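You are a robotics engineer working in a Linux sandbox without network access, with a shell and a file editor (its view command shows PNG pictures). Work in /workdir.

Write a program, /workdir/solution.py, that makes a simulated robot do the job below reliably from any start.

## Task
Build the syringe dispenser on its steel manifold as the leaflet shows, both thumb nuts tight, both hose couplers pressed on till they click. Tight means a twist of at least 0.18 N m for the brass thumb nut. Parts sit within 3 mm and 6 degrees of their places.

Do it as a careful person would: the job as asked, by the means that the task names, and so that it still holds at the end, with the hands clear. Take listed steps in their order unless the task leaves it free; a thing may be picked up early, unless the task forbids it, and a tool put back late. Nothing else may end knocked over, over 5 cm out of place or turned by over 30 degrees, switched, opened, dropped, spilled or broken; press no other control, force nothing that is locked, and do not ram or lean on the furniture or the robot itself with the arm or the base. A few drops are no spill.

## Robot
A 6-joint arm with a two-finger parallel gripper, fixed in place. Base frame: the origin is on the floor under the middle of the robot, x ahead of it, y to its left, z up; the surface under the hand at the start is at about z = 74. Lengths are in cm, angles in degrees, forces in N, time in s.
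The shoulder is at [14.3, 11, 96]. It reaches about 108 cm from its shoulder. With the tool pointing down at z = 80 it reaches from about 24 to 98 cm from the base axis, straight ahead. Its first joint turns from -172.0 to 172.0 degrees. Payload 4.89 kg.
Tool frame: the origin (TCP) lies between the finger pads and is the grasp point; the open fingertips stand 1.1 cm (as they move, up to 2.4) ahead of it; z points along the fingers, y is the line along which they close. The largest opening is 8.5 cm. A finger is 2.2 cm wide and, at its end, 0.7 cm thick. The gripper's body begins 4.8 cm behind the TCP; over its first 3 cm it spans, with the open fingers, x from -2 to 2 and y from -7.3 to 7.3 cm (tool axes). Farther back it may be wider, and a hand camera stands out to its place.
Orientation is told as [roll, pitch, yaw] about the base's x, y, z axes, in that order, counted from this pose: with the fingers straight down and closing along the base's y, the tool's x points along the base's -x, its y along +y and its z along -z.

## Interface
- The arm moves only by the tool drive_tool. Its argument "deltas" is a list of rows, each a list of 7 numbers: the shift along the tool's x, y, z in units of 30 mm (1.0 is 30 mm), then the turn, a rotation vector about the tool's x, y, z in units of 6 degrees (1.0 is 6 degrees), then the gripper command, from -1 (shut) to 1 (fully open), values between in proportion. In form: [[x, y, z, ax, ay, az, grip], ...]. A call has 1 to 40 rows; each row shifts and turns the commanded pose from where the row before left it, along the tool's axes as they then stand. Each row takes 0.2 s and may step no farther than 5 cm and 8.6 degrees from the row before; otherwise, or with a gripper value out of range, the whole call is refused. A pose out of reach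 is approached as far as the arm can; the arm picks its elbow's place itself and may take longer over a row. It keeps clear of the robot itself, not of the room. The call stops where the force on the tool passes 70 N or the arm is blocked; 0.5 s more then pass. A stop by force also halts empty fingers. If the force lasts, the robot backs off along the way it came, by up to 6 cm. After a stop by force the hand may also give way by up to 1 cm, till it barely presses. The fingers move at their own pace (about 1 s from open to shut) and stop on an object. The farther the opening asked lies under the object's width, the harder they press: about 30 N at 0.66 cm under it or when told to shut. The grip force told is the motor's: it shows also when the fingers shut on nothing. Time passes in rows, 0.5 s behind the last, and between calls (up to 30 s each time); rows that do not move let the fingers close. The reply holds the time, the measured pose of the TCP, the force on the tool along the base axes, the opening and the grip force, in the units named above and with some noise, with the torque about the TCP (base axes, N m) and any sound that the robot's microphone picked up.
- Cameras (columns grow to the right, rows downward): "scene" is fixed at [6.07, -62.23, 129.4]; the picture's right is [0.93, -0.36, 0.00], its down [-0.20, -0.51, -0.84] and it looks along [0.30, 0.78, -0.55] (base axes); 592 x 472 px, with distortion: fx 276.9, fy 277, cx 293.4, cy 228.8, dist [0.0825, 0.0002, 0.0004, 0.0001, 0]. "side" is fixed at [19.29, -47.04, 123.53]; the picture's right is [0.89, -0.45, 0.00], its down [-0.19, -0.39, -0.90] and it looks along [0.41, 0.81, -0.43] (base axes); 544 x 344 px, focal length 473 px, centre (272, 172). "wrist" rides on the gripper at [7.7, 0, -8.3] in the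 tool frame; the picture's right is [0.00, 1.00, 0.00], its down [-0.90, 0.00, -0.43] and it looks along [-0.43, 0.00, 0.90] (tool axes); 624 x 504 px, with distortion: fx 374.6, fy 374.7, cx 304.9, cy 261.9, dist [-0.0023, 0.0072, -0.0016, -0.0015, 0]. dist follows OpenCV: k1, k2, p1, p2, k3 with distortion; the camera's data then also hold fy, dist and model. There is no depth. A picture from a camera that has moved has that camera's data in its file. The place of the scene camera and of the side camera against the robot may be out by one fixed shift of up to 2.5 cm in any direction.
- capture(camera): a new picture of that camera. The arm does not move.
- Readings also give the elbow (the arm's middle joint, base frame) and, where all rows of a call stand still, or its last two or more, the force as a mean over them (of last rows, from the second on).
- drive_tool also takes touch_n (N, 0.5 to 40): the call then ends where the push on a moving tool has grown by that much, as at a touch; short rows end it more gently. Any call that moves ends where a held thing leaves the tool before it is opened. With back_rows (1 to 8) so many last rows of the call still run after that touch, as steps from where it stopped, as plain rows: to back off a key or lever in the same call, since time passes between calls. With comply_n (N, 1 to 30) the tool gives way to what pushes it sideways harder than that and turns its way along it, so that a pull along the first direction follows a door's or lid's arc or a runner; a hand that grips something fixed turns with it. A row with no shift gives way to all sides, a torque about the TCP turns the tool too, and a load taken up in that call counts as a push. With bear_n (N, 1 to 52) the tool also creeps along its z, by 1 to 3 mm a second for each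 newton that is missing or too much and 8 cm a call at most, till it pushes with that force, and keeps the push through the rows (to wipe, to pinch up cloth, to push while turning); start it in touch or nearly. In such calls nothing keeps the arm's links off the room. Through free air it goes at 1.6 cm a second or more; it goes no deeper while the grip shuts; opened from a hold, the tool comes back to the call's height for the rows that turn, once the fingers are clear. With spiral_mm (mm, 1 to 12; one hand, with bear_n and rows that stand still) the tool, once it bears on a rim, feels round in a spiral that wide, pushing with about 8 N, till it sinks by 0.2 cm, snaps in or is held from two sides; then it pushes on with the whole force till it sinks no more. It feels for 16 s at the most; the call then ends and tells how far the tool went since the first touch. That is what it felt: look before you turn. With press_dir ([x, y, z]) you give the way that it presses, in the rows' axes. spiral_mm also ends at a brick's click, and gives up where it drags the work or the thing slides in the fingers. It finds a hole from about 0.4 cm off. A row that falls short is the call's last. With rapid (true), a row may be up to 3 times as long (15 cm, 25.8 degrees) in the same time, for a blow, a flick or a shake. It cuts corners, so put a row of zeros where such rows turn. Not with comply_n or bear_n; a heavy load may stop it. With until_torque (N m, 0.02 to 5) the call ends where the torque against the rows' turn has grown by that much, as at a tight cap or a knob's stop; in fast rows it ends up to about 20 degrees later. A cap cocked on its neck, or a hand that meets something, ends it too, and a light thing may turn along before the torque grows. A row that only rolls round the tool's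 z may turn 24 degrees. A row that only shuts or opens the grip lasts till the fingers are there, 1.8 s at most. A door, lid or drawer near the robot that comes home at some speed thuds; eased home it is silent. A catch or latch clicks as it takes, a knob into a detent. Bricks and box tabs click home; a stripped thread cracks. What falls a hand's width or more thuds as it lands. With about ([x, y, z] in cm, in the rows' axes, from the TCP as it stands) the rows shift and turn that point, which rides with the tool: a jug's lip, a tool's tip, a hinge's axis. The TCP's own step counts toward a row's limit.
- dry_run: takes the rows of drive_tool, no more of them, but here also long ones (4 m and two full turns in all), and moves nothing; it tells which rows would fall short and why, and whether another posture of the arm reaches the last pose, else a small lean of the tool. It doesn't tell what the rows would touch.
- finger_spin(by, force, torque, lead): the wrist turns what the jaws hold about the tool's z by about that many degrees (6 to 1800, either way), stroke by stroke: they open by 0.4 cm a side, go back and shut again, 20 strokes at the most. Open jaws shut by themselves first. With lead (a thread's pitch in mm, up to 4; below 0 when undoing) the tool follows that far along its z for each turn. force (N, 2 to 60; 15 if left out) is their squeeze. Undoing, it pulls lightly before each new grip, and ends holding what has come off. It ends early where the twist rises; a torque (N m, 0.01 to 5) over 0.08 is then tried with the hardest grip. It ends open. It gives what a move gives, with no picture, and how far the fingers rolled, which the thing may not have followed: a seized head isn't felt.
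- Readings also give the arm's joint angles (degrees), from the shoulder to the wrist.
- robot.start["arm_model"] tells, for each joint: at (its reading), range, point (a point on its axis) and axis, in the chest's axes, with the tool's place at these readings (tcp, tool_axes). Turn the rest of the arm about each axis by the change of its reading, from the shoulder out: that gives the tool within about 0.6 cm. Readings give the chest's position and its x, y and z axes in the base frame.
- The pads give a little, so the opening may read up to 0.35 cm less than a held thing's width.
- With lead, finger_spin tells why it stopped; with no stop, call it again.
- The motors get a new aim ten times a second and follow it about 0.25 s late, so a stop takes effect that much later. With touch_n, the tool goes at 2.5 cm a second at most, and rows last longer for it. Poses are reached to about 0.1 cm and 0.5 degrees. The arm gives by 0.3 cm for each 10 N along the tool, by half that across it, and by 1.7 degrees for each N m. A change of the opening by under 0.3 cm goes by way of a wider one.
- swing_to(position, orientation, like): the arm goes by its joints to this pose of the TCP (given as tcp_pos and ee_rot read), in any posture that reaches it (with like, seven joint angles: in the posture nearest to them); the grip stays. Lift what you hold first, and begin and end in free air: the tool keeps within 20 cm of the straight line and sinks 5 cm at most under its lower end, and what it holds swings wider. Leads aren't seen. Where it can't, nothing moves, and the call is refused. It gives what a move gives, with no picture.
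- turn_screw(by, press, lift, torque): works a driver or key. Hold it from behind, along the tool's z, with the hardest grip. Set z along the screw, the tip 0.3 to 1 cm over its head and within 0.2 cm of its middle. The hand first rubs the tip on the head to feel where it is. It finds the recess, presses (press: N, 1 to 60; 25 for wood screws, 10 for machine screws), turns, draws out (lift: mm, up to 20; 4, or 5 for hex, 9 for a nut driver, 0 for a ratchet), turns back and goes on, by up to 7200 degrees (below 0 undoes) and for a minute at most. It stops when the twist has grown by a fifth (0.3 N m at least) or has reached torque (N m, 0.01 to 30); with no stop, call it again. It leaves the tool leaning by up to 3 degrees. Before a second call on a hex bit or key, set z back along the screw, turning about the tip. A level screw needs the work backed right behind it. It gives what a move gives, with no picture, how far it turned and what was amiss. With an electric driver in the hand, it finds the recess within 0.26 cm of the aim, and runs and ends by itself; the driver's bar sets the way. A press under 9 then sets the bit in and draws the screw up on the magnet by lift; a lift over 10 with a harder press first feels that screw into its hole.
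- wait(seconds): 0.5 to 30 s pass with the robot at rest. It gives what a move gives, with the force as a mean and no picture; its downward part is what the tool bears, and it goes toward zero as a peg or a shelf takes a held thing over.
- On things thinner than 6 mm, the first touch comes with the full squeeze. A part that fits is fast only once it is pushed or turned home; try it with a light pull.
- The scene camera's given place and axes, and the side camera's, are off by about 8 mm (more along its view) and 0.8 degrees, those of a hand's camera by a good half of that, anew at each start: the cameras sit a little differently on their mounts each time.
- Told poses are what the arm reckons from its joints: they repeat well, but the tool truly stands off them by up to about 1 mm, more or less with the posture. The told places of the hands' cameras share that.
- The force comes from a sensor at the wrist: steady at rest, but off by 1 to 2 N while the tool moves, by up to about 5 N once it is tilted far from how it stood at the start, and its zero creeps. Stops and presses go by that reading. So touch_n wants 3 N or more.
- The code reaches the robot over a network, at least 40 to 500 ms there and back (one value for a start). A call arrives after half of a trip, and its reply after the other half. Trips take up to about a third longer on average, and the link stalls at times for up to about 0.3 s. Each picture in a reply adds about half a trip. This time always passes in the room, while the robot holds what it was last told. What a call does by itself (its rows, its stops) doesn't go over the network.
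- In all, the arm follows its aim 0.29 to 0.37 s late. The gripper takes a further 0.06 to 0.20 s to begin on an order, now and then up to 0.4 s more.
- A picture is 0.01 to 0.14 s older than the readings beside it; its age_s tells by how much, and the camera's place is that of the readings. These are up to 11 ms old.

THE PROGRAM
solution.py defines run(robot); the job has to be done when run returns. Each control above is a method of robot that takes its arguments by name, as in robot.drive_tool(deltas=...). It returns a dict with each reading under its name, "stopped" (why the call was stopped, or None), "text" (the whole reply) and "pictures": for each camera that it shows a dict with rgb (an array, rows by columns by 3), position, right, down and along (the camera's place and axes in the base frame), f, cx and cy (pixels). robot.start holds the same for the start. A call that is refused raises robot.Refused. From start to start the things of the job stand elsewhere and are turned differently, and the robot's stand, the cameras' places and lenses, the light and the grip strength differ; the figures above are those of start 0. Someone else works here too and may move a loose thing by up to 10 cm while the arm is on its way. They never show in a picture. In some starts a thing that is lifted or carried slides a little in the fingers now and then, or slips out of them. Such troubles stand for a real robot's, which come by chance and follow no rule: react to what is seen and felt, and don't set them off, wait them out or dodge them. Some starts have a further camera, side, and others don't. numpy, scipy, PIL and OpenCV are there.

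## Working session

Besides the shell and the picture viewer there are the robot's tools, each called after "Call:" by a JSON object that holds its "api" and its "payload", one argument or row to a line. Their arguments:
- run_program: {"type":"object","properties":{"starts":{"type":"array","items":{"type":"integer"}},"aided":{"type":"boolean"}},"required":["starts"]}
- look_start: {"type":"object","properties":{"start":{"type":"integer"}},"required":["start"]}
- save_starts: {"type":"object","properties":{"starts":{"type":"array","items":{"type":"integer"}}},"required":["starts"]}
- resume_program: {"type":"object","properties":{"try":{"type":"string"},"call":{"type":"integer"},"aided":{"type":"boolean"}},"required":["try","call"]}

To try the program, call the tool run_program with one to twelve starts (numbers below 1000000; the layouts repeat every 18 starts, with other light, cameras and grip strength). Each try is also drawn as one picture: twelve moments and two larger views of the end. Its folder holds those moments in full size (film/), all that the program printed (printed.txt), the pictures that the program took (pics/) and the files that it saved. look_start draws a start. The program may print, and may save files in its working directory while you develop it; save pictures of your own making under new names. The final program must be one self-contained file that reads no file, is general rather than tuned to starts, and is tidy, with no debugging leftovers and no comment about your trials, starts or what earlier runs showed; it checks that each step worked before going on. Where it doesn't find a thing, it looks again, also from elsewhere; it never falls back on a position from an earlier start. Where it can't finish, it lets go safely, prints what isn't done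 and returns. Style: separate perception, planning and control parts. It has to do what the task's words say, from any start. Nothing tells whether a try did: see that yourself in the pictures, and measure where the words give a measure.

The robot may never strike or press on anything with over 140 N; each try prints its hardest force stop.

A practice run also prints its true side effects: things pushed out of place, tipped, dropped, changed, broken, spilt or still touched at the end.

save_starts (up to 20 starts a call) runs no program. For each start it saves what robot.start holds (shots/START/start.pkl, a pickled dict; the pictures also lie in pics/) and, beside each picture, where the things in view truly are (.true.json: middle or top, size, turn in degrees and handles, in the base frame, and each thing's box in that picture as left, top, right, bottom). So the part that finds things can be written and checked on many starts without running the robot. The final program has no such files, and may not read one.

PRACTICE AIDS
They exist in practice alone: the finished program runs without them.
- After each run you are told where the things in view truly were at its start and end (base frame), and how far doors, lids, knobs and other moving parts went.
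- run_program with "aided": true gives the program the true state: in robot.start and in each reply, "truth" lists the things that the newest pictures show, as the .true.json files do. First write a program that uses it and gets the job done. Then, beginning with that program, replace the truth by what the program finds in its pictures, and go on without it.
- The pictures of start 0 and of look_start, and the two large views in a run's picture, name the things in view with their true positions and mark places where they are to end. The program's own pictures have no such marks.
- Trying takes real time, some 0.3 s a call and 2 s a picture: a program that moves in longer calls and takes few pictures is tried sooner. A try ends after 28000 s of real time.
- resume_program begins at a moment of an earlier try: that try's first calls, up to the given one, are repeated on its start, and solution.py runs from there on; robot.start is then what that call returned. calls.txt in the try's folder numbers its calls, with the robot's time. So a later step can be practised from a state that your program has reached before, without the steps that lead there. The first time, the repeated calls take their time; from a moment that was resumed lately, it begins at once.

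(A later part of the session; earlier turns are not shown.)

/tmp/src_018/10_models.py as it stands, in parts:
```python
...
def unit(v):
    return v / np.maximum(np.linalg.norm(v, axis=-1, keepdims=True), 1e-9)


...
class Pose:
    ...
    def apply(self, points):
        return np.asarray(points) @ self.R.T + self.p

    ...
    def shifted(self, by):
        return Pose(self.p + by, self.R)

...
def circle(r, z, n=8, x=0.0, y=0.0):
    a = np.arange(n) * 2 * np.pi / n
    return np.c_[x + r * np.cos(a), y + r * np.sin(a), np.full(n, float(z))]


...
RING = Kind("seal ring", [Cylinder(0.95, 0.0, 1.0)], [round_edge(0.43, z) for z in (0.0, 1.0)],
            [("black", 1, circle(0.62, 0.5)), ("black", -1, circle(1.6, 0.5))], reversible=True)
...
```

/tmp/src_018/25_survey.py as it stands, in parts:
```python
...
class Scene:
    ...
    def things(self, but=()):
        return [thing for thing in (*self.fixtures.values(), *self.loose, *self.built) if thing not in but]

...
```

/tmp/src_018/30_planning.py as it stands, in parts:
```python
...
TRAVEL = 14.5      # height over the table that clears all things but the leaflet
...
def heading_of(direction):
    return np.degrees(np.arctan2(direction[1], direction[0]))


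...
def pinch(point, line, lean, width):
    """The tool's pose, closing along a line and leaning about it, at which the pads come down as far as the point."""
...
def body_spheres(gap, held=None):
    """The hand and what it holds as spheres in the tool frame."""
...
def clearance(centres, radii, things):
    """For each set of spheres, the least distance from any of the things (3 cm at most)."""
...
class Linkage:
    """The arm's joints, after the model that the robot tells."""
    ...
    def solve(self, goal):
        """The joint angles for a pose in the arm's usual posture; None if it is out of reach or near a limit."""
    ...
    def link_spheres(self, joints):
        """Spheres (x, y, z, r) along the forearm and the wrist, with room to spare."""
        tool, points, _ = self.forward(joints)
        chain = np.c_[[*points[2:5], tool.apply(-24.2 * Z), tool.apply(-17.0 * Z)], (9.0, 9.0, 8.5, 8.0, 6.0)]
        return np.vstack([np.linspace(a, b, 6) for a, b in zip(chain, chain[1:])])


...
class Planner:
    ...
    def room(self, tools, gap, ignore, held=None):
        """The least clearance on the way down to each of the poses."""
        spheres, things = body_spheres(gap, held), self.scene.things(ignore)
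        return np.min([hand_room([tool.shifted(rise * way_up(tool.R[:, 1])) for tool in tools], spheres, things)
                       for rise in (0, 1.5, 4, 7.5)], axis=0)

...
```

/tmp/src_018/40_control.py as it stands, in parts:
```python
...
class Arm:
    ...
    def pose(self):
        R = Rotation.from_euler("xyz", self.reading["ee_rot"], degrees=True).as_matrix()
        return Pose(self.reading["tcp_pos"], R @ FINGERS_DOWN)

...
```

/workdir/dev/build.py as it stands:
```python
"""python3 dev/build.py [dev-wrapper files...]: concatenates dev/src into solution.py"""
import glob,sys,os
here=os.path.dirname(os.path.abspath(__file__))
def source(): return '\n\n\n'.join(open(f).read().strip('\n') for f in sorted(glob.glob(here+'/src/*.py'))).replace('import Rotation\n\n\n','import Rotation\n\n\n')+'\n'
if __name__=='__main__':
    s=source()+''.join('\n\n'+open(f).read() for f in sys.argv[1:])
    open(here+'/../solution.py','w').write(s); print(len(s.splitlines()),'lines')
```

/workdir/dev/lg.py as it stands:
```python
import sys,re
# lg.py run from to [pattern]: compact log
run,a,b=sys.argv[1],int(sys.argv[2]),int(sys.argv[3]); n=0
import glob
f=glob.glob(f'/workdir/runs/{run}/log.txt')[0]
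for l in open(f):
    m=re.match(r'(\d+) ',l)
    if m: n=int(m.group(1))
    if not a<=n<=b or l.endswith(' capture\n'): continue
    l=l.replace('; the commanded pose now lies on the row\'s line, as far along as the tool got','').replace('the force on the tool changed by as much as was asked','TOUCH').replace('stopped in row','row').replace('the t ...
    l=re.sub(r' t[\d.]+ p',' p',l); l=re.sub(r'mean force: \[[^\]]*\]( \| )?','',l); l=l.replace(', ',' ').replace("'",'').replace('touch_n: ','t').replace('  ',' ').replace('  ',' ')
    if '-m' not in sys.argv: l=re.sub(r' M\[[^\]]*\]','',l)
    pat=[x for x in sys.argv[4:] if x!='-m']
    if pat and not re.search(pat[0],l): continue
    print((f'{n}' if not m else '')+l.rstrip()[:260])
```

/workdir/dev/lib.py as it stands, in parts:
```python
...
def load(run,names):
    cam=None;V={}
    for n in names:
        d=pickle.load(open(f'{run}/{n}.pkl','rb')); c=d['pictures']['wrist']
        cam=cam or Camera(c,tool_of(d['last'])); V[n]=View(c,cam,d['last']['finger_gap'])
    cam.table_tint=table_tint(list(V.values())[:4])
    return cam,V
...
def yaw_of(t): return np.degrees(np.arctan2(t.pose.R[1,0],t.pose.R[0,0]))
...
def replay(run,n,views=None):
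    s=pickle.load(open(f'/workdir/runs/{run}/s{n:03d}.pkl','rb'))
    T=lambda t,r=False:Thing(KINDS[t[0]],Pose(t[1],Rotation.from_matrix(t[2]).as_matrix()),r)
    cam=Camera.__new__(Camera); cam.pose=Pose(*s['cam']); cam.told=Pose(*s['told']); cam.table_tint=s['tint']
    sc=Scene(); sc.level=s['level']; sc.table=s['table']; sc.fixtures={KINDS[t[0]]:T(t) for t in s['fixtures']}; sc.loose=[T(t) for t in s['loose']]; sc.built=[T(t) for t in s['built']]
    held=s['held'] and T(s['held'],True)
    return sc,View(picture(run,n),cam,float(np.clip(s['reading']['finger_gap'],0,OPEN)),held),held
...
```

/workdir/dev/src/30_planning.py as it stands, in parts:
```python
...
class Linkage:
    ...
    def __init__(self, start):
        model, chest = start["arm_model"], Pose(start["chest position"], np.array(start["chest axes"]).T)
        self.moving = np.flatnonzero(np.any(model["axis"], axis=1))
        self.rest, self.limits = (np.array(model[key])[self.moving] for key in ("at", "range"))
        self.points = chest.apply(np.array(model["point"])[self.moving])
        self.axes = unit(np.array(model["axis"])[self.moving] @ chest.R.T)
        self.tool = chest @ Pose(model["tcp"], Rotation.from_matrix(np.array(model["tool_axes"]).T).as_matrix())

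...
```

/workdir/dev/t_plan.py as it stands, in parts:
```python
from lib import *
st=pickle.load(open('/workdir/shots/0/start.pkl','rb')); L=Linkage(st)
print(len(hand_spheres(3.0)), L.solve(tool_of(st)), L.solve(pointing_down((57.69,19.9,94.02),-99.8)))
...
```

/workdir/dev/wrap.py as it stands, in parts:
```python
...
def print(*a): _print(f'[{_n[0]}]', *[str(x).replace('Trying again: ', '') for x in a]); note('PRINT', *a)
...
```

Call:
{"api": "run_program", "payload": {
  "starts": [2019,2022,2023,2025,2026,2027,2030,2031,2032,2033]
}}

```text
start 2019: the program ran to its end; ended at 1129 s after 512 calls; force stops 0; side effects: none; picture: runs/018_start2019/film.png
truly, at the start (base frame, cm): dispenser manifold middle [57.6, 20.0, 79.6], turned -96.0 degrees; seal ring middle [46.2, 54.5, 74.5], turned 47.0 degrees; amber barrel middle [50.4, 43.1, 77.2], turned -44.0 degrees; plunger middle [72.1, 1.4, 77.8], turned -77.0 degrees; seal ring middle [43.9, 41.9, 74.5], turned -118.0 degrees; amber barrel middle [49.4, 31.5, 77.2], turned -54.0 degrees; plunger middle [73.1, -3.1, 77.8], turned -77.0 degrees; seal ring middle [60.4, 45.6, 74.5], turned -122.0 degrees; amber barrel middle [65.5, 58.8, 77.2], turned -46.0 degrees; plunger middle [74.2, -7.6, 77.8], turned -77.0 degrees; seal ring middle [54.5, 46.6, 74.5], turned 114.0 degrees; amber barrel middle [72.4, 31.9, 77.2], turned 13.0 degrees; plunger middle [75.2, -12.1, 77.8], turned -77.0 degrees; clamp plate middle [61.5, -5.6, 75.9], turned -82.0 degrees; drive bar middle [54.5, -6.6, 76.1], turned -82.0 degrees; spacer sleeve middle [66.2, 39.7, 78.5], turned -92.0 degrees
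truly, at the end (base frame, cm): dispenser manifold middle [57.5, 20.0, 79.6], turned -96.0 degrees; seal ring middle [58.0, 14.5, 77.1], turned 5.0 degrees; amber barrel middle [58.4, 18.1, 80.7], turned -40.0 degrees; plunger middle [59.1, 25.2, 83.2], turned -83.0 degrees; seal ring middle [59.1, 25.2, 77.1], turned -65.0 degrees; amber barrel middle [59.1, 25.3, 80.7], turned -51.0 degrees; plunger middle [58.7, 21.6, 83.2], turned -73.0 degrees; seal ring middle [58.7, 21.7, 77.1], turned -128.0 degrees; amber barrel middle [58.0, 14.5, 80.7], turned -40.0 degrees; plunger middle [58.4, 18.1, 83.2], turned -73.0 degrees; seal ring middle [58.4, 18.1, 77.1], turned 117.0 degrees; amber barrel middle [58.7, 21.6, 80.7], turned 6.0 degrees; plunger middle [58.0, 14.5, 83.2], turned -73.0 degrees; clamp plate middle [58.6, 19.9, 83.5], turned -96.0 degrees; drive bar middle [58.6, 19.9, 85.8], turned -96.0 degrees; spacer sleeve middle [59.5, 28.8, 79.9], turned -99.0 degrees
[162] the fingers did not close on the seal ring.
[512] The dispenser is built.

start 2022: the program ran to its end; ended at 1071 s after 480 calls; force stops 0; side effects: none; picture: runs/018_start2022/film.png
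truly, at the start (base frame, cm): dispenser manifold middle [68.6, 13.3, 79.6], turned -92.0 degrees; seal ring middle [58.1, 45.1, 74.5], turned -32.0 degrees; amber barrel middle [59.8, 15.9, 77.2], turned -105.0 degrees; plunger middle [79.5, -6.7, 77.8], turned -101.0 degrees; seal ring middle [68.4, 50.6, 74.5], turned 65.0 degrees; amber barrel middle [73.2, 53.4, 77.2], turned 54.0 degrees; plunger middle [78.6, -11.2, 77.8], turned -101.0 degrees; seal ring middle [61.4, 23.0, 74.5], turned -143.0 degrees; amber barrel middle [80.8, 35.0, 77.2], turned 129.0 degrees; plunger middle [77.7, -15.7, 77.8], turned -101.0 degrees; seal ring middle [50.7, 2.3, 74.5], turned 39.0 degrees; amber barrel middle [76.2, 29.5, 77.2], turned 38.0 degrees; plunger middle [76.9, -20.3, 77.8], turned -101.0 degrees; clamp plate middle [66.5, -15.7, 75.9], turned -104.0 degrees; drive bar middle [59.7, -14.0, 76.1], turned -104.0 degrees; spacer sleeve middle [69.5, 33.5, 78.5], turned -90.0 degrees
truly, at the end (base frame, cm): dispenser manifold middle [68.6, 13.3, 79.6], turned -92.0 degrees; seal ring middle [69.6, 11.4, 77.1], turned -35.0 degrees; amber barrel middle [69.8, 18.6, 80.7], turned -107.0 degrees; plunger middle [69.9, 18.6, 83.2], turned -102.0 degrees; seal ring middle [69.5, 7.8, 77.1], turned 81.0 degrees; amber barrel middle [69.5, 7.9, 80.7], turned 53.0 degrees; plunger middle [69.7, 15.0, 83.2], turned -103.0 degrees; seal ring middle [69.8, 18.6, 77.1], turned -115.0 degrees; amber barrel middle [69.6, 11.5, 80.7], turned 127.0 degrees; plunger middle [69.6, 11.5, 83.2], turned -103.0 degrees; seal ring middle [69.7, 15.0, 77.1], turned 19.0 degrees; amber barrel middle [69.7, 15.0, 80.7], turned 36.0 degrees; plunger middle [69.5, 7.9, 83.2], turned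 -103.0 degrees; clamp plate middle [69.7, 13.2, 83.5], turned -92.0 degrees; drive bar middle [69.7, 13.2, 85.8], turned -92.0 degrees; spacer sleeve middle [69.9, 22.2, 79.9], turned -91.0 degrees
[480] The dispenser is built.

start 2023: the program ran to its end; ended at 1444 s after 573 calls; force stops 0; side effects: none; picture: runs/018_start2023/film.png
truly, at the start (base frame, cm): dispenser manifold middle [72.8, 26.5, 79.6], turned -118.0 degrees; seal ring middle [58.6, 20.6, 74.5], turned 25.0 degrees; amber barrel middle [60.5, 26.2, 77.2], turned -178.0 degrees; plunger middle [82.8, 2.1, 77.8], turned -95.0 degrees; seal ring middle [65.1, 69.0, 74.5], turned 55.0 degrees; amber barrel middle [78.7, 54.5, 78.3], turned -133.0 degrees; plunger middle [82.4, -2.5, 77.8], turned -95.0 degrees; seal ring middle [54.9, 54.5, 74.5], turned -78.0 degrees; amber barrel middle [81.5, 62.6, 77.2], turned 61.0 degrees; plunger middle [82.0, -7.0, 77.8], turned -95.0 degrees; seal ring middle [56.2, 14.4, 74.5], turned -125.0 degrees; amber barrel middle [68.5, 61.7, 77.2], turned 76.0 degrees; plunger middle [81.5, -11.6, 77.8], turned -95.0 degrees; clamp plate middle [61.7, 0.2, 75.9], turned -98.0 degrees; drive bar middle [54.7, 1.1, 76.1], turned -98.0 degrees; spacer sleeve middle [79.6, 42.2, 78.5], turned -89.0 degrees
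truly, at the end (base frame, cm): dispenser manifold middle [72.8, 26.5, 79.6], turned -118.0 degrees; seal ring middle [74.5, 27.6, 77.1], turned 8.0 degrees; amber barrel middle [76.2, 30.8, 80.7], turned -177.0 degrees; plunger middle [76.2, 30.8, 83.2], turned -122.0 degrees; seal ring middle [71.1, 21.3, 77.1], turned 69.0 degrees; amber barrel middle [74.4, 27.7, 80.7], turned -131.0 degrees; plunger middle [74.5, 27.7, 83.2], turned -94.0 degrees; seal ring middle [72.7, 24.5, 77.1], turned -76.0 degrees; amber barrel middle [71.1, 21.3, 80.7], turned 76.0 degrees; plunger middle [72.9, 24.5, 83.2], turned -93.0 degrees; seal ring middle [76.2, 30.9, 77.1], turned -103.0 degrees; amber barrel middle [72.8, 24.5, 80.7], turned 78.0 degrees; plunger middle [71.1, 21.4, 83.2], turned -93.0 degrees; clamp plate middle [73.6, 26.0, 83.5], turned -118.0 degrees; drive bar middle [73.7, 26.1, 85.8], turned -118.0 degrees; spacer sleeve middle [77.9, 34.0, 79.9], turned -86.0 degrees
[99] the seal ring is not in the fingers.
[356] the clamp plate is not in the fingers.
[573] The dispenser is built.

start 2025: the program ran to its end; ended at 1361 s after 572 calls; force stops 0; side effects: none; picture: runs/018_start2025/film.png
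truly, at the start (base frame, cm): dispenser manifold middle [76.5, 12.6, 79.6], turned -153.0 degrees; seal ring middle [67.3, 50.1, 74.5], turned 47.0 degrees; amber barrel middle [68.2, 25.2, 77.2], turned -153.0 degrees; plunger middle [84.5, 0.6, 77.8], turned -88.0 degrees; seal ring middle [91.1, 53.1, 74.5], turned 101.0 degrees; amber barrel middle [87.6, 23.5, 78.1], turned 112.0 degrees; plunger middle [84.7, -4.0, 77.8], turned -88.0 degrees; seal ring middle [59.0, 12.0, 74.5], turned -5.0 degrees; amber barrel middle [85.0, 51.1, 77.2], turned 38.0 degrees; plunger middle [84.8, -8.6, 77.8], turned -88.0 degrees; seal ring middle [87.4, 23.4, 74.5], turned -163.0 degrees; amber barrel middle [75.3, 52.0, 74.9], turned 5.0 degrees; plunger middle [85.0, -13.2, 77.8], turned -88.0 degrees; clamp plate middle [68.9, -9.7, 75.9], turned -65.0 degrees; drive bar middle [62.5, -12.6, 76.1], turned -65.0 degrees; spacer sleeve middle [74.3, 34.0, 78.5], turned -89.0 degrees
truly, at the end (base frame, cm): dispenser manifold middle [76.5, 12.6, 79.6], turned -153.0 degrees; seal ring middle [78.5, 12.5, 77.1], turned 71.0 degrees; amber barrel middle [81.8, 14.2, 80.7], turned -155.0 degrees; plunger middle [81.8, 14.2, 83.2], turned -91.0 degrees; seal ring middle [72.2, 9.3, 77.1], turned 107.0 degrees; amber barrel middle [78.5, 12.5, 80.7], turned 105.0 degrees; plunger middle [78.5, 12.5, 83.2], turned -92.0 degrees; seal ring middle [81.8, 14.1, 77.1], turned -6.0 degrees; amber barrel middle [75.3, 10.9, 80.7], turned 56.0 degrees; plunger middle [75.3, 10.9, 83.2], turned -91.0 degrees; amber barrel middle [72.1, 9.3, 80.7], turned 25.0 degrees; plunger middle [72.2, 9.3, 83.2], turned -82.0 degrees; clamp plate middle [76.9, 11.7, 83.5], turned -153.0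 degrees; drive bar middle [77.0, 11.8, 85.8], turned -153.0 degrees; spacer sleeve middle [85.0, 15.7, 79.9], turned -92.0 degrees; spacer sleeve middle [68.9, 7.6, 79.9], turned -91.0 degrees
[572] The dispenser is built.

start 2026: the program ran to its end; ended at 1344 s after 532 calls; force stops 0; side effects: none; picture: runs/018_start2026/film.png
truly, at the start (base frame, cm): dispenser manifold middle [72.0, 22.4, 79.6], turned -80.0 degrees; seal ring middle [74.4, 38.0, 74.5], turned -4.0 degrees; amber barrel middle [60.5, 44.6, 77.2], turned -68.0 degrees; plunger middle [86.4, 0.9, 77.8], turned -91.0 degrees; seal ring middle [65.2, 43.8, 74.5], turned -65.0 degrees; amber barrel middle [89.3, 36.9, 77.2], turned 48.0 degrees; plunger middle [86.3, -3.7, 77.8], turned -91.0 degrees; seal ring middle [78.9, 37.7, 74.5], turned -41.0 degrees; amber barrel middle [66.9, 56.3, 77.2], turned -2.0 degrees; plunger middle [86.2, -8.3, 77.8], turned -91.0 degrees; seal ring middle [66.2, 37.0, 74.5], turned 29.0 degrees; amber barrel middle [86.0, 59.3, 77.2], turned 18.0 degrees; plunger middle [86.1, -12.9, 77.8], turned -91.0 degrees; clamp plate middle [77.2, -5.9, 75.9], turned -74.0 degrees; drive bar middle [70.5, -7.8, 76.1], turned -74.0 degrees; spacer sleeve middle [79.5, 43.5, 78.5], turned -90.0 degrees
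truly, at the end (base frame, cm): dispenser manifold middle [72.0, 22.4, 79.6], turned -80.0 degrees; seal ring middle [72.7, 24.3, 77.1], turned -2.0 degrees; amber barrel middle [72.7, 24.3, 80.7], turned -67.0 degrees; plunger middle [72.1, 27.8, 83.2], turned -61.0 degrees; seal ring middle [73.9, 17.2, 77.1], turned -125.0 degrees; amber barrel middle [72.1, 27.8, 80.7], turned 8.0 degrees; plunger middle [72.7, 24.3, 83.2], turned -91.0 degrees; seal ring middle [73.3, 20.8, 77.1], turned -40.0 degrees; amber barrel middle [73.3, 20.7, 80.7], turned -3.0 degrees; plunger middle [73.3, 20.7, 83.2], turned -92.0 degrees; seal ring middle [72.1, 27.9, 77.1], turned 79.0 degrees; amber barrel middle [73.9, 17.2, 80.7], turned -44.0 degrees; plunger middle [73.9, 17.2, 83.2], turned -82.0 degrees; clamp plate middle [73.0, 22.5, 83.5], turned -80.0 degrees; drive bar middle [73.0, 22.5, 85.8], turned -81.0 degrees; spacer sleeve middle [71.5, 31.3, 79.9], turned -90.0 degrees
[375] the fingers did not close on the thumb nut.
[532] The dispenser is built.

start 2027: the program ran to its end; ended at 1042 s after 482 calls; force stops 0; side effects: none; picture: runs/018_start2027/film.png
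truly, at the start (base frame, cm): dispenser manifold middle [60.5, 7.6, 79.6], turned -75.0 degrees; seal ring middle [53.4, 48.2, 74.5], turned -5.0 degrees; amber barrel middle [41.8, 38.2, 77.2], turned 164.0 degrees; plunger middle [65.9, -14.6, 77.8], turned -82.0 degrees; seal ring middle [71.8, 32.9, 74.5], turned 165.0 degrees; amber barrel middle [50.7, 33.2, 77.2], turned 30.0 degrees; plunger middle [66.6, -19.1, 77.8], turned -82.0 degrees; seal ring middle [47.2, 54.6, 74.5], turned -52.0 degrees; amber barrel middle [63.9, 21.9, 77.2], turned -173.0 degrees; plunger middle [67.2, -23.7, 77.8], turned -82.0 degrees; seal ring middle [54.1, 52.9, 74.5], turned 127.0 degrees; amber barrel middle [70.4, 20.0, 77.2], turned -63.0 degrees; plunger middle [67.9, -28.2, 77.8], turned -82.0 degrees; clamp plate middle [47.3, -20.4, 75.9], turned -111.0 degrees; drive bar middle [40.7, -17.9, 76.1], turned -111.0 degrees; spacer sleeve middle [59.5, 28.5, 78.5], turned -90.0 degrees
truly, at the end (base frame, cm): dispenser manifold middle [60.5, 7.6, 79.6], turned -75.0 degrees; seal ring middle [61.1, 9.5, 77.1], turned -22.0 degrees; amber barrel middle [62.8, 2.6, 80.7], turned 169.0 degrees; plunger middle [60.1, 13.0, 83.2], turned -77.0 degrees; seal ring middle [60.2, 13.0, 77.1], turned -141.0 degrees; amber barrel middle [61.9, 6.1, 80.7], turned 34.0 degrees; plunger middle [61.0, 9.5, 83.2], turned -77.0 degrees; seal ring middle [62.8, 2.6, 77.1], turned 12.0 degrees; amber barrel middle [60.1, 13.0, 80.7], turned -169.0 degrees; plunger middle [61.9, 6.0, 83.2], turned -77.0 degrees; seal ring middle [61.9, 6.0, 77.1], turned 130.0 degrees; amber barrel middle [61.0, 9.6, 80.7], turned -58.0 degrees; plunger middle [62.8, 2.6, 83.2], turned -77.0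 degrees; clamp plate middle [61.4, 7.8, 83.5], turned -75.0 degrees; drive bar middle [61.5, 7.9, 85.8], turned -76.0 degrees; spacer sleeve middle [63.7, -0.9, 79.9], turned -85.0 degrees
[482] The dispenser is built.

start 2030: the program ran to its end; ended at 1420 s after 554 calls; force stops 0; side effects: none; picture: runs/018_start2030/film.png
truly, at the start (base frame, cm): dispenser manifold middle [62.9, 11.0, 79.6], turned -107.0 degrees; seal ring middle [44.7, 42.6, 74.5], turned 44.0 degrees; amber barrel middle [68.2, 29.9, 74.9], turned 72.0 degrees; plunger middle [67.4, -5.3, 77.8], turned -103.0 degrees; seal ring middle [41.1, 54.4, 74.5], turned 139.0 degrees; amber barrel middle [74.7, 46.5, 77.2], turned -121.0 degrees; plunger middle [66.3, -9.8, 77.8], turned -103.0 degrees; seal ring middle [61.5, 51.9, 74.5], turned 44.0 degrees; amber barrel middle [46.8, 36.8, 77.2], turned -28.0 degrees; plunger middle [65.3, -14.2, 77.8], turned -103.0 degrees; seal ring middle [71.9, 30.5, 74.5], turned 31.0 degrees; amber barrel middle [71.3, 46.1, 74.9], turned -53.0 degrees; plunger middle [64.3, -18.7, 77.8], turned -103.0 degrees; clamp plate middle [55.5, -17.3, 75.9], turned -86.0 degrees; drive bar middle [48.5, -17.8, 76.1], turned -86.0 degrees; spacer sleeve middle [55.9, 33.8, 78.5], turned -109.0 degrees
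truly, at the end (base frame, cm): dispenser manifold middle [62.9, 11.0, 79.6], turned -106.0 degrees; seal ring middle [64.3, 12.5, 77.1], turned 47.0 degrees; amber barrel middle [63.3, 9.0, 80.7], turned 47.0 degrees; plunger middle [65.4, 15.9, 83.2], turned -130.0 degrees; seal ring middle [62.3, 5.6, 77.1], turned 139.0 degrees; amber barrel middle [64.3, 12.5, 80.7], turned -117.0 degrees; plunger middle [64.3, 12.5, 83.2], turned -100.0 degrees; seal ring middle [63.3, 9.0, 77.1], turned 47.0 degrees; amber barrel middle [65.3, 15.9, 80.7], turned -24.0 degrees; plunger middle [63.3, 9.0, 83.2], turned -99.0 degrees; seal ring middle [65.3, 15.9, 77.1], turned 36.0 degrees; amber barrel middle [62.3, 5.5, 80.7], turned -130.0 degrees; plunger middle [62.3, 5.5, 83.2], turned -99.0 degrees; clamp plate middle [63.9, 10.7, 83.5], turned -106.0 degrees; drive bar middle [63.9, 10.7, 85.8], turned -106.0 degrees; spacer sleeve middle [61.3, 2.1, 79.9], turned -107.0 degrees
[554] The dispenser is built.

start 2031: the program ran to its end; ended at 1215 s after 490 calls; force stops 0; side effects: none; picture: runs/018_start2031/film.png
truly, at the start (base frame, cm): dispenser manifold middle [71.2, 15.2, 79.6], turned -81.0 degrees; seal ring middle [58.1, 29.0, 74.5], turned -146.0 degrees; amber barrel middle [86.7, 34.1, 77.2], turned -88.0 degrees; plunger middle [79.1, -9.4, 77.8], turned -81.0 degrees; seal ring middle [80.3, 21.4, 74.5], turned -76.0 degrees; amber barrel middle [71.0, 49.5, 77.2], turned 101.0 degrees; plunger middle [79.8, -14.0, 77.8], turned -81.0 degrees; seal ring middle [81.1, 11.0, 74.5], turned 166.0 degrees; amber barrel middle [71.3, 28.9, 77.2], turned 15.0 degrees; plunger middle [80.5, -18.5, 77.8], turned -81.0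 degrees; seal ring middle [65.7, 40.8, 74.5], turned 153.0 degrees; amber barrel middle [83.8, 30.1, 77.2], turned -121.0 degrees; plunger middle [81.2, -23.1, 77.8], turned -81.0 degrees; clamp plate middle [67.5, -15.8, 75.9], turned -77.0 degrees; drive bar middle [60.7, -17.3, 76.1], turned -77.0 degrees; spacer sleeve middle [74.5, 33.5, 78.5], turned -90.0 degrees
truly, at the end (base frame, cm): dispenser manifold middle [71.1, 15.2, 79.6], turned -81.0 degrees; seal ring middle [72.4, 13.6, 77.1], turned -147.0 degrees; amber barrel middle [72.4, 13.6, 80.7], turned -78.0 degrees; plunger middle [71.3, 20.7, 83.2], turned -82.0 degrees; seal ring middle [71.9, 17.2, 77.1], turned -89.0 degrees; amber barrel middle [73.0, 10.1, 80.7], turned 102.0 degrees; plunger middle [71.8, 17.1, 83.2], turned -82.0 degrees; amber barrel middle [71.2, 20.7, 80.7], turned 15.0 degrees; plunger middle [72.4, 13.6, 83.2], turned -82.0 degrees; seal ring middle [73.0, 10.1, 77.1], turned 174.0 degrees; amber barrel middle [71.8, 17.1, 80.7], turned -122.0 degrees; plunger middle [72.9, 10.1, 83.2], turned -82.0 degrees; clamp plate middle [72.2, 15.4, 83.5], turned -81.0 degrees; drive bar middle [72.2, 15.5, 85.8], turned -80.0 degrees; spacer sleeve middle [70.6, 24.2, 79.9], turned -80.0 degrees; spacer sleeve middle [73.6, 6.4, 79.9], turned -91.0 degrees
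[490] The dispenser is built.

start 2032: the program ran to its end; ended at 1383 s after 557 calls; force stops 0; side effects: none; picture: runs/018_start2032/film.png
truly, at the start (base frame, cm): dispenser manifold middle [53.7, 14.0, 79.6], turned -86.0 degrees; seal ring middle [53.9, 48.5, 74.5], turned 17.0 degrees; amber barrel middle [84.7, 45.7, 77.2], turned -86.0 degrees; plunger middle [79.8, 11.9, 77.8], turned -85.0 degrees; seal ring middle [76.4, 33.1, 74.5], turned 148.0 degrees; amber barrel middle [80.5, 48.9, 78.3], turned 113.0 degrees; plunger middle [80.2, 7.3, 77.8], turned -85.0 degrees; seal ring middle [54.7, 43.0, 74.5], turned 179.0 degrees; amber barrel middle [83.2, 64.1, 77.2], turned 158.0 degrees; plunger middle [80.6, 2.7, 77.8], turned -85.0 degrees; seal ring middle [69.8, 65.6, 74.5], turned 95.0 degrees; amber barrel middle [67.7, 20.7, 77.2], turned -121.0 degrees; plunger middle [81.0, -1.9, 77.8], turned -85.0 degrees; clamp plate middle [71.9, -2.4, 75.9], turned -88.0 degrees; drive bar middle [64.9, -2.6, 76.1], turned -88.0 degrees; spacer sleeve middle [74.5, 43.5, 78.5], turned -90.0 degrees
truly, at the end (base frame, cm): dispenser manifold middle [53.6, 14.0, 79.6], turned -86.0 degrees; seal ring middle [55.0, 8.6, 77.1], turned -30.0 degrees; amber barrel middle [54.8, 12.3, 80.7], turned -72.0 degrees; plunger middle [54.5, 15.8, 83.2], turned -81.0 degrees; seal ring middle [54.5, 15.8, 77.1], turned 133.0 degrees; amber barrel middle [54.5, 15.9, 80.7], turned 117.0 degrees; plunger middle [54.3, 19.4, 83.2], turned -82.0 degrees; seal ring middle [54.3, 19.4, 77.1], turned -126.0 degrees; amber barrel middle [55.1, 8.7, 80.7], turned 84.0 degrees; plunger middle [54.8, 12.2, 83.2], turned -81.0 degrees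; seal ring middle [54.8, 12.3, 77.1], turned 144.0 degrees; amber barrel middle [54.3, 19.4, 80.7], turned -116.0 degrees; plunger middle [55.1, 8.7, 83.2], turned -81.0 degrees; clamp plate middle [54.6, 14.1, 83.5], turned -86.0 degrees; drive bar middle [54.7, 14.0, 85.8], turned -86.0 degrees; spacer sleeve middle [54.0, 23.0, 79.9], turned -87.0 degrees
[116] the fingers did not close on the seal ring.
[189] the barrel is not where it was.
[557] The dispenser is built.

start 2033: the program ran to its end; ended at 1185 s after 446 calls; force stops 0; side effects: none; picture: runs/018_start2033/film.png
truly, at the start (base frame, cm): dispenser manifold middle [69.0, 29.8, 79.6], turned -92.0 degrees; seal ring middle [47.7, 43.9, 74.5], turned 109.0 degrees; amber barrel middle [59.5, 30.2, 77.2], turned 178.0 degrees; plunger middle [78.5, 16.1, 77.8], turned -94.0 degrees; seal ring middle [59.2, 33.9, 74.5], turned -133.0 degrees; amber barrel middle [54.9, 56.7, 77.2], turned 127.0 degrees; plunger middle [78.2, 11.5, 77.8], turned -94.0 degrees; seal ring middle [76.1, 75.5, 74.5], turned -168.0 degrees; amber barrel middle [81.7, 29.5, 77.2], turned -72.0 degrees; plunger middle [77.8, 6.9, 77.8], turned -94.0 degrees; seal ring middle [51.8, 43.8, 74.5], turned 15.0 degrees; amber barrel middle [52.4, 46.2, 77.2], turned 112.0 degrees; plunger middle [77.5, 2.3, 77.8], turned -94.0 degrees; clamp plate middle [61.8, 3.7, 75.9], turned -68.0 degrees; drive bar middle [55.4, 1.1, 76.1], turned -68.0 degrees; spacer sleeve middle [71.5, 47.0, 78.5], turned -99.0 degrees
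truly, at the end (base frame, cm): dispenser manifold middle [69.0, 29.8, 79.6], turned -92.0 degrees; seal ring middle [70.0, 31.5, 77.1], turned 76.0 degrees; amber barrel middle [59.5, 30.2, 77.2], turned 178.0 degrees; plunger middle [78.5, 16.1, 77.8], turned -94.0 degrees; seal ring middle [70.1, 35.1, 77.1], turned -146.0 degrees; amber barrel middle [54.9, 56.7, 77.2], turned 127.0 degrees; plunger middle [78.2, 11.5, 77.8], turned -94.0 degrees; seal ring middle [80.8, 71.8, 74.5], turned -164.0 degrees; amber barrel middle [81.7, 29.5, 77.2], turned -72.0 degrees; plunger middle [77.8, 6.9, 77.8], turned -94.0 degrees; seal ring middle [69.9, 27.9, 77.1], turned 49.0 degrees; amber barrel middle [52.4, 46.2, 77.2], turned 112.0 degrees; plunger middle [77.5, 2.3, 77.8], turned -94.0 degrees; clamp plate middle [61.8, 3.7, 75.9], turned -68.0 degrees; drive bar middle [55.4, 1.1, 76.1], turned -68.0 degrees; spacer sleeve middle [71.5, 47.0, 78.5], turned -99.0 degrees
[151] the seal ring is not in the fingers.
[179] the fingers did not close on the seal ring.
[283] the seal ring is out of reach.
[310] the seal ring is out of reach.
[337] the seal ring is out of reach.
[364] the seal ring is out of reach.
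[391] the seal ring is out of reach.
[418] the seal ring is out of reach.
[445] the seal ring is out of reach.
[445] Stopped: the seal ring could not be put on. Not done: seal rings, barrels, spacer sleeves, clamp plate, thumb nuts, plungers, drive bar.
```

```bash
cd /workdir/dev; python3 lg.py 018_start2033 140 284 '#|left the' | cut -c1-220 | grep -v -E "in hand|slid|manifold 0|confirm"; python3 - <<'E'
from lib import *
st=pickle.load(open('/workdir/shots/0/start.pkl','rb'))
import json
print(st['arm_model'])
sc,v,h=replay('018_start2033',281)
for t in sc.things(): print(t.kind.name,t.pose.p,round(yaw_of(t)))
print(sc.table)
E
ls /workdir/runs/018_start2033 | grep -v -E "^(s|v|fit)[0-9]"
```

```text
144 # refind locate_resting [(1.93 [0.0 0.0 1.0]) (1.93 [0.0 0.0 1.0]) (1.3 [0.9 0.5 -0.0])]
144 # part at [51.73 43.84 74.32] strangers False
144 # examined [51.73 43.84 74.32] [0. 0. 1.]
144 # PICK seal ring [51.73 43.84 73.82] [0. 0. 1.]
145 # GRASP lean 0 gap 3.3 room 0.82
150 # MOUNT seal ring (1.8 1.0 2.6)
150 # placing room 0.22
151 12r [ 12.12 -20.9 -12.54] g0.0 p[63.34 33.72 84.05] e[0.2 0.2 78.7] F[0.8 -0.2 -0.2] g0.0/21.3 row 11: the held thing left the tool; the commanded pose is now the measured one
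151 # PRINT Trying again: the seal ring is not in the fingers.
172 # survey {plate: 1 bar: 1 sleeve: 2 barrel: 4 nut: 2 coupler: 0 ring: 2 plunger: 4} [leaflet manifold peg board rest plunger rack] [(seal ring array([55.1 39.26 74.85]))]
172 # PICK seal ring [76.04 75.46 73.82] [0. 0. 1.]
175 # GRASP lean 40 gap 3.3 room 1.66
179 # PRINT Trying again: the fingers did not close on the seal ring.
200 # survey {plate: 1 bar: 1 sleeve: 2 barrel: 4 nut: 2 coupler: 0 ring: 2 plunger: 4} [leaflet manifold peg board rest plunger rack] [(seal ring array([55.06 39.27 74.84]))]
200 # PICK seal ring [54.74 39.66 74.83] [ 0.64 -0.76 0.03]
200 # EXAMINE
206 # refind locate_resting [(1.97 [0.7 -0.8 0.0]) (1.97 [-0.7 0.8 -0.0]) (1.97 [-0.7 0.8 -0.0])]
206 # examined [55.09 39.25 74.76] [ 0.65 -0.76 0. ]
206 # PICK seal ring [54.77 39.63 74.76] [ 0.65 -0.76 0. ]
208 # GRASP lean 0 gap 2.4 room 1.01
213 # PUT DOWN
219 # PICK seal ring [52.96 36.52 74.77] [-0.87 0.5 0. ]
219 # EXAMINE
225 # refind locate_resting [(1.84 [-0.9 0.5 -0.0]) (1.84 [0.9 -0.5 0.0]) (1.82 [-0.9 0.5 -0.0])]
225 # refind locate_leaning [(1.7 [-0.9 0.5 0.0]) (1.45 [0.8 -0.5 0.2]) (1.44 [0.8 -0.5 0.2])]
225 # part at [53.24 38.11 74.78] strangers False
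225 # examined [53.24 38.11 74.78] [-0.89 0.46 -0.01]
225 # PICK seal ring [53.69 37.88 74.79] [-0.89 0.46 -0.01]
226 # GRASP lean 0 gap 2.4 room 3.0
231 # PUT DOWN
237 # PICK seal ring [51.72 35.86 74.77] [-0.87 0.5 -0. ]
237 # EXAMINE
243 # refind locate_resting [(1.89 [-0.9 0.5 -0.0]) (1.89 [-0.9 0.5 -0.0]) (1.89 [0.9 -0.5 0.0])]
243 # part at [50.57 34.85 74.75] strangers False
243 # examined [50.57 34.85 74.75] [-0.87 0.49 -0.01]
243 # PICK seal ring [51.01 34.61 74.75] [-0.87 0.49 -0.01]
244 # GRASP lean 55 gap 3.3 room 3.0
249 # PUT DOWN
255 # PICK seal ring [51.18 35.63 73.82] [-0. -0. 1.]
257 # part at [51.24 35.55 74.32] strangers False
258 # GRASP lean 0 gap 3.3 room 3.0
263 # MOUNT seal ring (1.8 1.0 2.6)
263 # placing room 0.25
277 # PICK seal ring [80.63 71.8 73.82] [0. 0. 1.]
277 # EXAMINE
283 # refind locate_resting [(1.97 [0.0 0.0 1.0]) (1.97 [0.0 0.0 1.0]) (1.56 [-0.9 0.1 0.4])]
283 # part at [80.67 71.82 74.32] strangers False
283 # examined [80.67 71.82 74.32] [0. 0. 1.]
283 # PICK seal ring [80.67 71.82 73.82] [0. 0. 1.]
283 # PRINT Trying again: the seal ring is out of reach.
{'at': [-37.18, -11.12, 0.0, 107.46, 96.44, 90.09, -37.13], 'range': [[-170.0, 170.0], [-95.0, 112.0], [0.0, 0.0], [2.0, 164.0], [-66.0, 273.0], [-170.0, 170.0], [-175.0, 175.0]], 'point': [[6.0, 0.0, 0.0], [14.34, 11.0, 0.0], [14.34, 11.0, 0.0], [-0.11, 5.51, 41.7], [30.94, -18.03, 37.38], [38.61, -7.91, 37.38], [46.58, -13.98, 27.4]], 'axis': [[0.0, 0.0, 1.0], [0.6043, 0.7968, 0.0], [0.0, 0.0, 0.0], [0.6043, 0.7968, 0.0], [-0.6043, -0.7968, 0.0], [-0.7968, 0.6043, -0.0019], [0.0005, -0.0025, -1.0]], 'slides': [False, False, False, False, False, False, False], 'tcp': [46.59, -14.01, 13.19], 'tool_axes': [[-1.0, 0.0007, -0.0005], [0.0007, 1.0, -0.0025], [0.0005, -0.0025, -1.0]]}
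leaflet [86.84 32.36 74.3 ] -84
manifold [68.9  29.88 73.82] -91
peg board [75.18 51.95 73.82] 81
rest [58.54  2.43 73.82] 113
plunger rack [78.    9.24 73.82] 86
clamp plate [61.8   3.76 75.42] 112
drive bar [55.34  1.09 75.42] 112
spacer sleeve [71.4  46.96 75.02] 0
spacer sleeve [77.33 46.04 75.02] 0
barrel [81.58 29.53 73.82] 0
barrel [59.41 30.22 73.82] 0
barrel [52.27 46.24 73.82] 0
barrel [54.8  56.71 73.82] 0
thumb nut [73.89 68.08 73.82] 0
thumb nut [47.78 22.81 73.82] 0
seal ring [80.63 71.8  73.82] 0
plunger [77.43  2.4  74.32] 0
plunger [77.76  6.99 74.32] 0
plunger [78.07 11.57 74.32] 0
plunger [78.39 16.17 74.32] 0
blue coupler [66.77 33.53 76.42] -91
red coupler [66.63 26.33 76.42] -91
seal ring [70.01 35.26 76.42] -91
seal ring [69.94 31.66 76.42] -91
seal ring [69.87 28.07 76.42] -91
[[105.6  88.7]
 [ 43.8  88.7]
 [ 43.5  88.1]
 [ 43.5  11.9]
 [ 43.8 -30.7]
 [105.6 -30.7]]
calls.txt
film
film.png
log.txt
pics
printed.txt
solution.py
```

Call:
{"api": "save_starts", "payload": {
  "starts": [2033]
}}

```text
shots/2033: start.pkl, pics/000_scene.true.json, pics/000_wrist.true.json, pics/000_side.true.json
```

```bash
cd /workdir/dev; python3 lg.py 018_start2033 172 180 | cut -c1-220; python3 lg.py 018_start2033 207 249 | cut -c1-200 | grep -v "#"; cat > t_tmp.py <<'E'
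from lib import *
st=pickle.load(open('/workdir/shots/2033/start.pkl','rb')); L=Linkage(st); print(st['arm_model']['point'],st['chest position'])
sc,v,h=replay('018_start2033',283); P=Planner(sc,L)
part=[t for t in sc.loose if t.kind is RING][0]
def why(tool):
    j=L.solve(tool)
    if j is None: return 'ik'
    s=L.link_spheres(j)
    if (s[:,2]-s[:,3]).min()<sc.level: return 'table'
    c=clearance(s[None,:,:3],s[:,3],sc.things())[0]
    return 'ok %.0f'%j[2] if c>0 else 'thing%.1f'%c
point=part.pose.apply(0.25*Z)
for lean in (30,40,50,60):
    out=[]
    for line in circle(1,0,36):
      for sg in (-lean,lean):
        tool=pinch(point,line,sg,1.9)
        if tool.R[:2,2]@unit(point[:2])>0.7*np.sin(np.radians(lean)):
            sp=body_spheres(3.3); low=(tool.apply(sp[:,:3])[:,2]-2*sp[:,3]).min()-sc.level
            out.append((sg,round(heading_of(tool.R[:,2])),why(tool),why(tool.shifted((sc.level+TRAVEL+4-tool.p[2])*Z)),round(float(P.room([tool],3.3,[part])[0]),1),round(float(low),1)))
    print(lean,sorted(out))
E
python3 t_tmp.py
```

```text
172 # survey {plate: 1 bar: 1 sleeve: 2 barrel: 4 nut: 2 coupler: 0 ring: 2 plunger: 4} [leaflet manifold peg board rest plunger rack] [(seal ring array([55.1 39.26 74.85]))]
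172 # PICK seal ring [76.04 75.46 73.82] [0. 0. 1.]
173 28r [-11.92 70.34 31.52] g8.5 p[75.57 75.15 85.01] e[0.0 -39.7 19.7] F[0.0 2.6 0.6] g8.5/0.0
175 1r [ 0.05 0.15 -0.3 ] g3.3 p[75.25 75.19 85.24] e[-0.3 -40.3 20.4] F[-0.3 2.4 0.4] g3.31/0.1
175 # GRASP lean 40 gap 3.3 room 1.66
176 16r [5.08 0.02 6.12] g3.3 {t5} p[75.28 75.15 77.35] e[0.2 -40.0 20.1] F[0.1 2.5 0.7] g3.31/0.0
177 2r [0.52 0.05 0.69] g3.3 {t5} p[75.29 75.21 76.44] e[0.2 -40.0 19.6] F[0.1 2.4 1.0] g3.31/0.1
178 1r [0. 0. 0.] g0.0 p[75.29 75.21 76.45] e[0.2 -40.0 19.6] F[-0.1 2.4 0.7] g0.0/22.7
179 1r [0. 0. 0.] g3.3 p[75.29 75.21 76.44] e[0.2 -39.9 19.6] F[0.0 2.3 0.7] g3.28/0.0
179 # PRINT Trying again: the fingers did not close on the seal ring.
180 10r [ -9.16 0.04 -10.96] g3.3 p[75.31 75.22 90.78] e[0.2 -39.9 19.6] F[0.5 2.3 0.1] g3.28/0.0
207 40r [ 0.12 -0.12 -3.61] g2.4 p[54.59 38.78 89.42] e[0.3 -0.3 -138.6] F[-0.4 0.2 0.3] g2.42/0.0
208 2r [ 0. -0.02 4.18] g2.4 p[54.46 38.74 85.25] e[0.3 -0.3 -138.5] F[-0.3 -0.2 0.5] g2.42/0.1
209 16r [ 0.13 -0.01 7.75] g2.4 {t5} p[54.74 38.81 77.55] e[0.1 0.2 -139.5] F[-0.2 -0.1 0.6] g2.42/0.0
210 2r [-0.15 -0.11 0.85] g2.4 {t5} p[54.51 38.78 76.72] e[0.1 0.1 -139.5] F[0.0 0.0 0.7] g2.42/0.1
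211 1r [0. 0. 0.] g0.0 p[54.5 38.79 76.73] e[0.6 0.3 -139.5] F[-0.1 -0.3 0.2] g1.01/29.2
213 3r [ 0.01 0.02 -1.8 ] g0.0 {t15} p[54.5 38.79 78.52] e[0.6 0.3 -139.5] F[-0.6 0.0 0.1] g1.01/30.0
214 5r [-2.07 -0.26 -2.23] g0.0 p[52.91 37.43 80.73] e[-0.2 -0.2 -120.0] F[-0.6 -0.4 0.4] g1.01/29.8
216 6r [ 0.01 -0.07 3.57] g0.0 p[52.9 37.45 77.21] e[-0.2 -0.2 -120.0] F[0.0 -0.2 0.7] g1.01/29.8
217 20r [0.01 0.01 2. ] g0.0 {t3.0} p[52.87 37.45 76.74] e[-0.2 -0.2 -120.0] F[-0.2 0.1 0.7] g1.01/29.4 row 7: TOUCH
218 1r [0. 0. 0.] g3.0 p[52.87 37.45 76.74] e[-0.2 -0.2 -120.0] F[-0.3 0.0 0.6] g3.04/0.1
219 4r [ 0. 0. -4.] g3.0 p[52.85 37.44 80.75] e[-0.2 -0.2 -120.0] F[-0.3 -0.6 0.5] g3.04/0.1
220 13r [-0.74 -0.21 -5.07] g8.5 p[52.49 36.79 85.87] e[0.1 0.2 -75.1] F[-0.2 -0.1 0.5] g8.5/0.0
222 20r [-0.02 0. 0.05] g8.5 p[52.49 36.8 85.82] e[-0.3 0.0 35.1] F[-0.1 -0.2 0.4] g8.5/0.0
224 20r [ 0.03 -0.05 -0. ] g8.5 p[52.5 36.79 85.85] e[-0.1 -0.2 145.1] F[0.0 -0.2 0.6] g8.5/0.0
226 17r [-1.01 -0.93 0.61] g2.4 p[53.19 38.16 85.21] e[-0.4 0.2 62.6] F[-0.1 -0.5 0.2] g2.38/0.0
227 16r [0. 0.01 7.69] g2.4 {t5} p[53.23 38.14 77.52] e[-0.6 -0.1 62.2] F[-0.1 -0.5 0.1] g2.38/0.0
228 2r [ 0.02 -0. 0.8 ] g2.4 {t5} p[53.21 38.15 76.71] e[-0.6 0.0 62.7] F[-0.1 -0.6 0.2] g2.38/0.0
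229 1r [0. 0. 0.] g0.0 p[53.2 38.15 76.71] e[-0.6 0.0 62.7] F[-0.1 -0.4 0.3] g1.01/30.1
231 3r [ 0. -0.02 -1.8 ] g0.0 {t15} p[53.3 38.1 78.48] e[-0.6 0.0 62.7] F[-0.3 -0.6 -0.1] g1.01/29.3
232 4r [ 4.13 0.86 -2.23] g0.0 p[50.53 34.91 80.74] e[0.1 -0.2 59.8] F[0.2 -0.3 0.2] g1.01/29.8
234 6r [ 0.02 -0.07 3.58] g0.0 p[50.58 34.87 77.09] e[0.1 -0.2 59.8] F[0.1 -0.2 0.4] g1.01/29.7
235 20r [ 0.01 -0. 2. ] g0.0 {t3.0} p[50.57 34.88 76.69] e[0.1 0.3 59.8] F[0.0 -0.6 0.6] g1.01/29.5 row 7: TOUCH
236 1r [0. 0. 0.] g3.0 p[50.57 34.88 76.69] e[0.1 0.3 59.8] F[-0.1 -0.7 0.4] g3.08/0.0
237 4r [-0. -0. -4.] g3.0 p[50.62 34.91 80.68] e[0.1 0.3 59.8] F[-0.4 -0.6 -0.1] g3.08/0.1
238 24r [-0.42 0.99 -5.15] g8.5 p[51.17 36.07 85.84] e[0.2 0.0 -74.7] F[0.2 -0.1 0.3] g8.5/0.1
240 20r [-0.08 0.09 0.02] g8.5 p[51.37 36.1 85.83] e[0.1 0.0 35.4] F[0.0 -0.9 0.3] g8.5/0.0
242 20r [-0.01 0.08 0.01] g8.5 p[51.29 36.1 85.88] e[0.1 0.0 144.9] F[-0.1 -0.3 0.4] g8.5/0.0
244 14r [-5.3 1.53 -1.79] g3.3 p[49.17 35.65 84.92] e[-0.2 55.2 150.4] F[0.9 2.1 0.3] g3.31/0.1
245 17r [-6.59 0.02 4.59] g3.3 {t5} p[49.17 35.64 76.87] e[-0.2 55.2 150.5] F[0.5 1.9 -0.3] g3.31/0.0
246 2r [-0.64 0. 0.44] g3.3 {t5} p[49.16 35.64 76.14] e[-0.1 54.7 150.5] F[1.0 2.2 2.4] g3.31/0.1
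247 1r [0. 0. 0.] g0.0 p[49.11 35.68 76.21] e[0.3 55.0 151.2] F[-0.8 -0.1 3.7] g1.87/30.3
249 3r [ 1.47 0.01 -1.03] g0.0 {t15} p[49.14 35.66 77.87] e[0.2 54.8 151.1] F[0.5 2.1 -0.7] g1.87/29.8
[[6.0, 0.0, 0.0], [14.04, 11.22, 0.0], [14.04, 11.22, 0.0], [-0.57, 5.57, 41.62], [30.56, -16.74, 33.29], [37.96, -6.42, 33.29], [46.07, -12.23, 23.27]] [0.0, -0.0, 96.01]
30 [(-30, 0, 'ik', 'ik', 3.0, 0.0), (-30, 10, 'ik', 'ik', 3.0, 0.0), (-30, 20, 'ik', 'ik', 3.0, 0.0), (-30, 30, 'ik', 'ik', 3.0, 0.0), (-30, 40, 'ik', 'ik', 3.0, 0.0), (-30, 50, 'ik', 'ik', 3.0, 0.0), (-30, 60, 'ik', 'ik', 3.0, 0.0), (-30, 70, 'ik', 'ik', 2.8, 0.0), (-30, 80, 'ik', 'ik', 2.3, 0.0), (30, 0, 'ik', 'ik', 3.0, 0.0), (30, 10, 'ik', 'ik', 3.0, 0.0), (30, 20, 'ik', 'ik', 3.0, 0.0), (30, 30, 'ik', 'ik', 3.0, 0.0), (30, 40, 'ik', 'ik', 3.0, 0.0), (30, 50, 'ik', 'ik', 3.0, 0.0), (30, 60, 'ik', 'ik', 3.0, 0.0), (30, 70, 'ik', 'ik', 2.8, 0.0), (30, 80, 'ik', 'ik', 2.3, 0.0)]
40 [(-40, 0, 'ik', 'ik', 2.7, 0.0), (-40, 10, 'ik', 'ik', 3.0, 0.0), (-40, 20, 'thing-0.1', 'ok 20', 3.0, 0.0), (-40, 30, 'thing-1.4', 'ok 26', 3.0, 0.0), (-40, 40, 'thing-1.9', 'ok 29', 1.9, 0.0), (-40, 50, 'thing-2.5', 'ok 30', 1.4, 0.0), (-40, 60, 'thing-3.2', 'ok 27', 1.4, 0.0), (-40, 70, 'thing-2.5', 'ok 21', 1.4, 0.0), (-40, 80, 'ik', 'ik', 0.8, 0.0), (40, 0, 'ik', 'ik', 2.7, 0.0), (40, 10, 'ik', 'ik', 3.0, 0.0), (40, 20, 'thing-0.1', 'ok 20', 3.0, 0.0), (40, 30, 'ik', 'ik', 3.0, 0.0), (40, 40, 'ik', 'ik', 3.0, 0.0), (40, 50, 'thing-2.5', 'ok 30', 2.9, 0.0), (40, 60, 'thing-3.2', 'ok 27', 2.7, 0.0), (40, 70, 'thing-2.5', 'ok 21', 2.2, 0.0), (40, 80, 'ik', 'ik', 1.8, 0.0)]
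50 [(-50, 0, 'ik', 'ik', 1.8, -0.7), (-50, 10, 'thing-1.9', 'ok 23', 2.0, -0.7), (-50, 20, 'thing-2.9', 'ok 33', 2.3, -0.7), (-50, 30, 'thing-3.9', 'ok 38', 2.3, -0.7), (-50, 40, 'thing-4.8', 'ok 41', 0.5, -0.7), (-50, 50, 'thing-5.6', 'ok 41', -0.8, -0.7), (-50, 60, 'thing-7.3', 'ok 39', -0.9, -0.7), (-50, 70, 'thing-6.2', 'ok 35', -0.9, -0.7), (-50, 80, 'thing-4.3', 'ok 26', -0.9, -0.7), (50, 0, 'ik', 'ik', 1.8, 0.0), (50, 10, 'thing-1.9', 'ok 23', 2.0, 0.0), (50, 20, 'thing-2.9', 'ok 33', 2.3, 0.0), (50, 30, 'ik', 'ik', 2.6, 0.0), (50, 40, 'ik', 'ik', 2.2, 0.0), (50, 50, 'thing-5.6', 'ok 41', 2.0, 0.0), (50, 60, 'thing-7.3', 'ok 39', 1.8, 0.0), (50, 70, 'thing-6.2', 'ok 35', 1.6, 0.0), (50, 80, 'thing-4.3', 'ok 26', 1.3, 0.0)]
60 [(-60, 0, 'ik', 'ik', 0.8, -3.0), (-60, 10, 'ik', 'ok 29', 1.1, -3.0), (-60, 20, 'table', 'ok 38', 1.3, -3.0), (-60, 30, 'table', 'ok 44', 1.6, -3.0), (-60, 40, 'table', 'ok 46', 0.4, -3.0), (-60, 50, 'table', 'ok 47', -1.2, -3.0), (-60, 60, 'table', 'ok 44', -1.5, -3.0), (-60, 70, 'table', 'ok 40', -1.5, -3.0), (-60, 80, 'table', 'ok 32', -1.5, -3.0), (60, 0, 'ik', 'ik', 0.8, 0.0), (60, 10, 'ik', 'ok 29', 1.1, 0.0), (60, 20, 'table', 'ok 38', 1.3, 0.0), (60, 30, 'ik', 'ik', 1.6, 0.0), (60, 40, 'ik', 'ik', 1.2, 0.0), (60, 50, 'ik', 'ik', 1.0, 0.0), (60, 60, 'table', 'ok 44', 0.8, 0.0), (60, 70, 'table', 'ok 40', 0.8, 0.0), (60, 80, 'table', 'ok 32', 0.7, 0.0)]
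```

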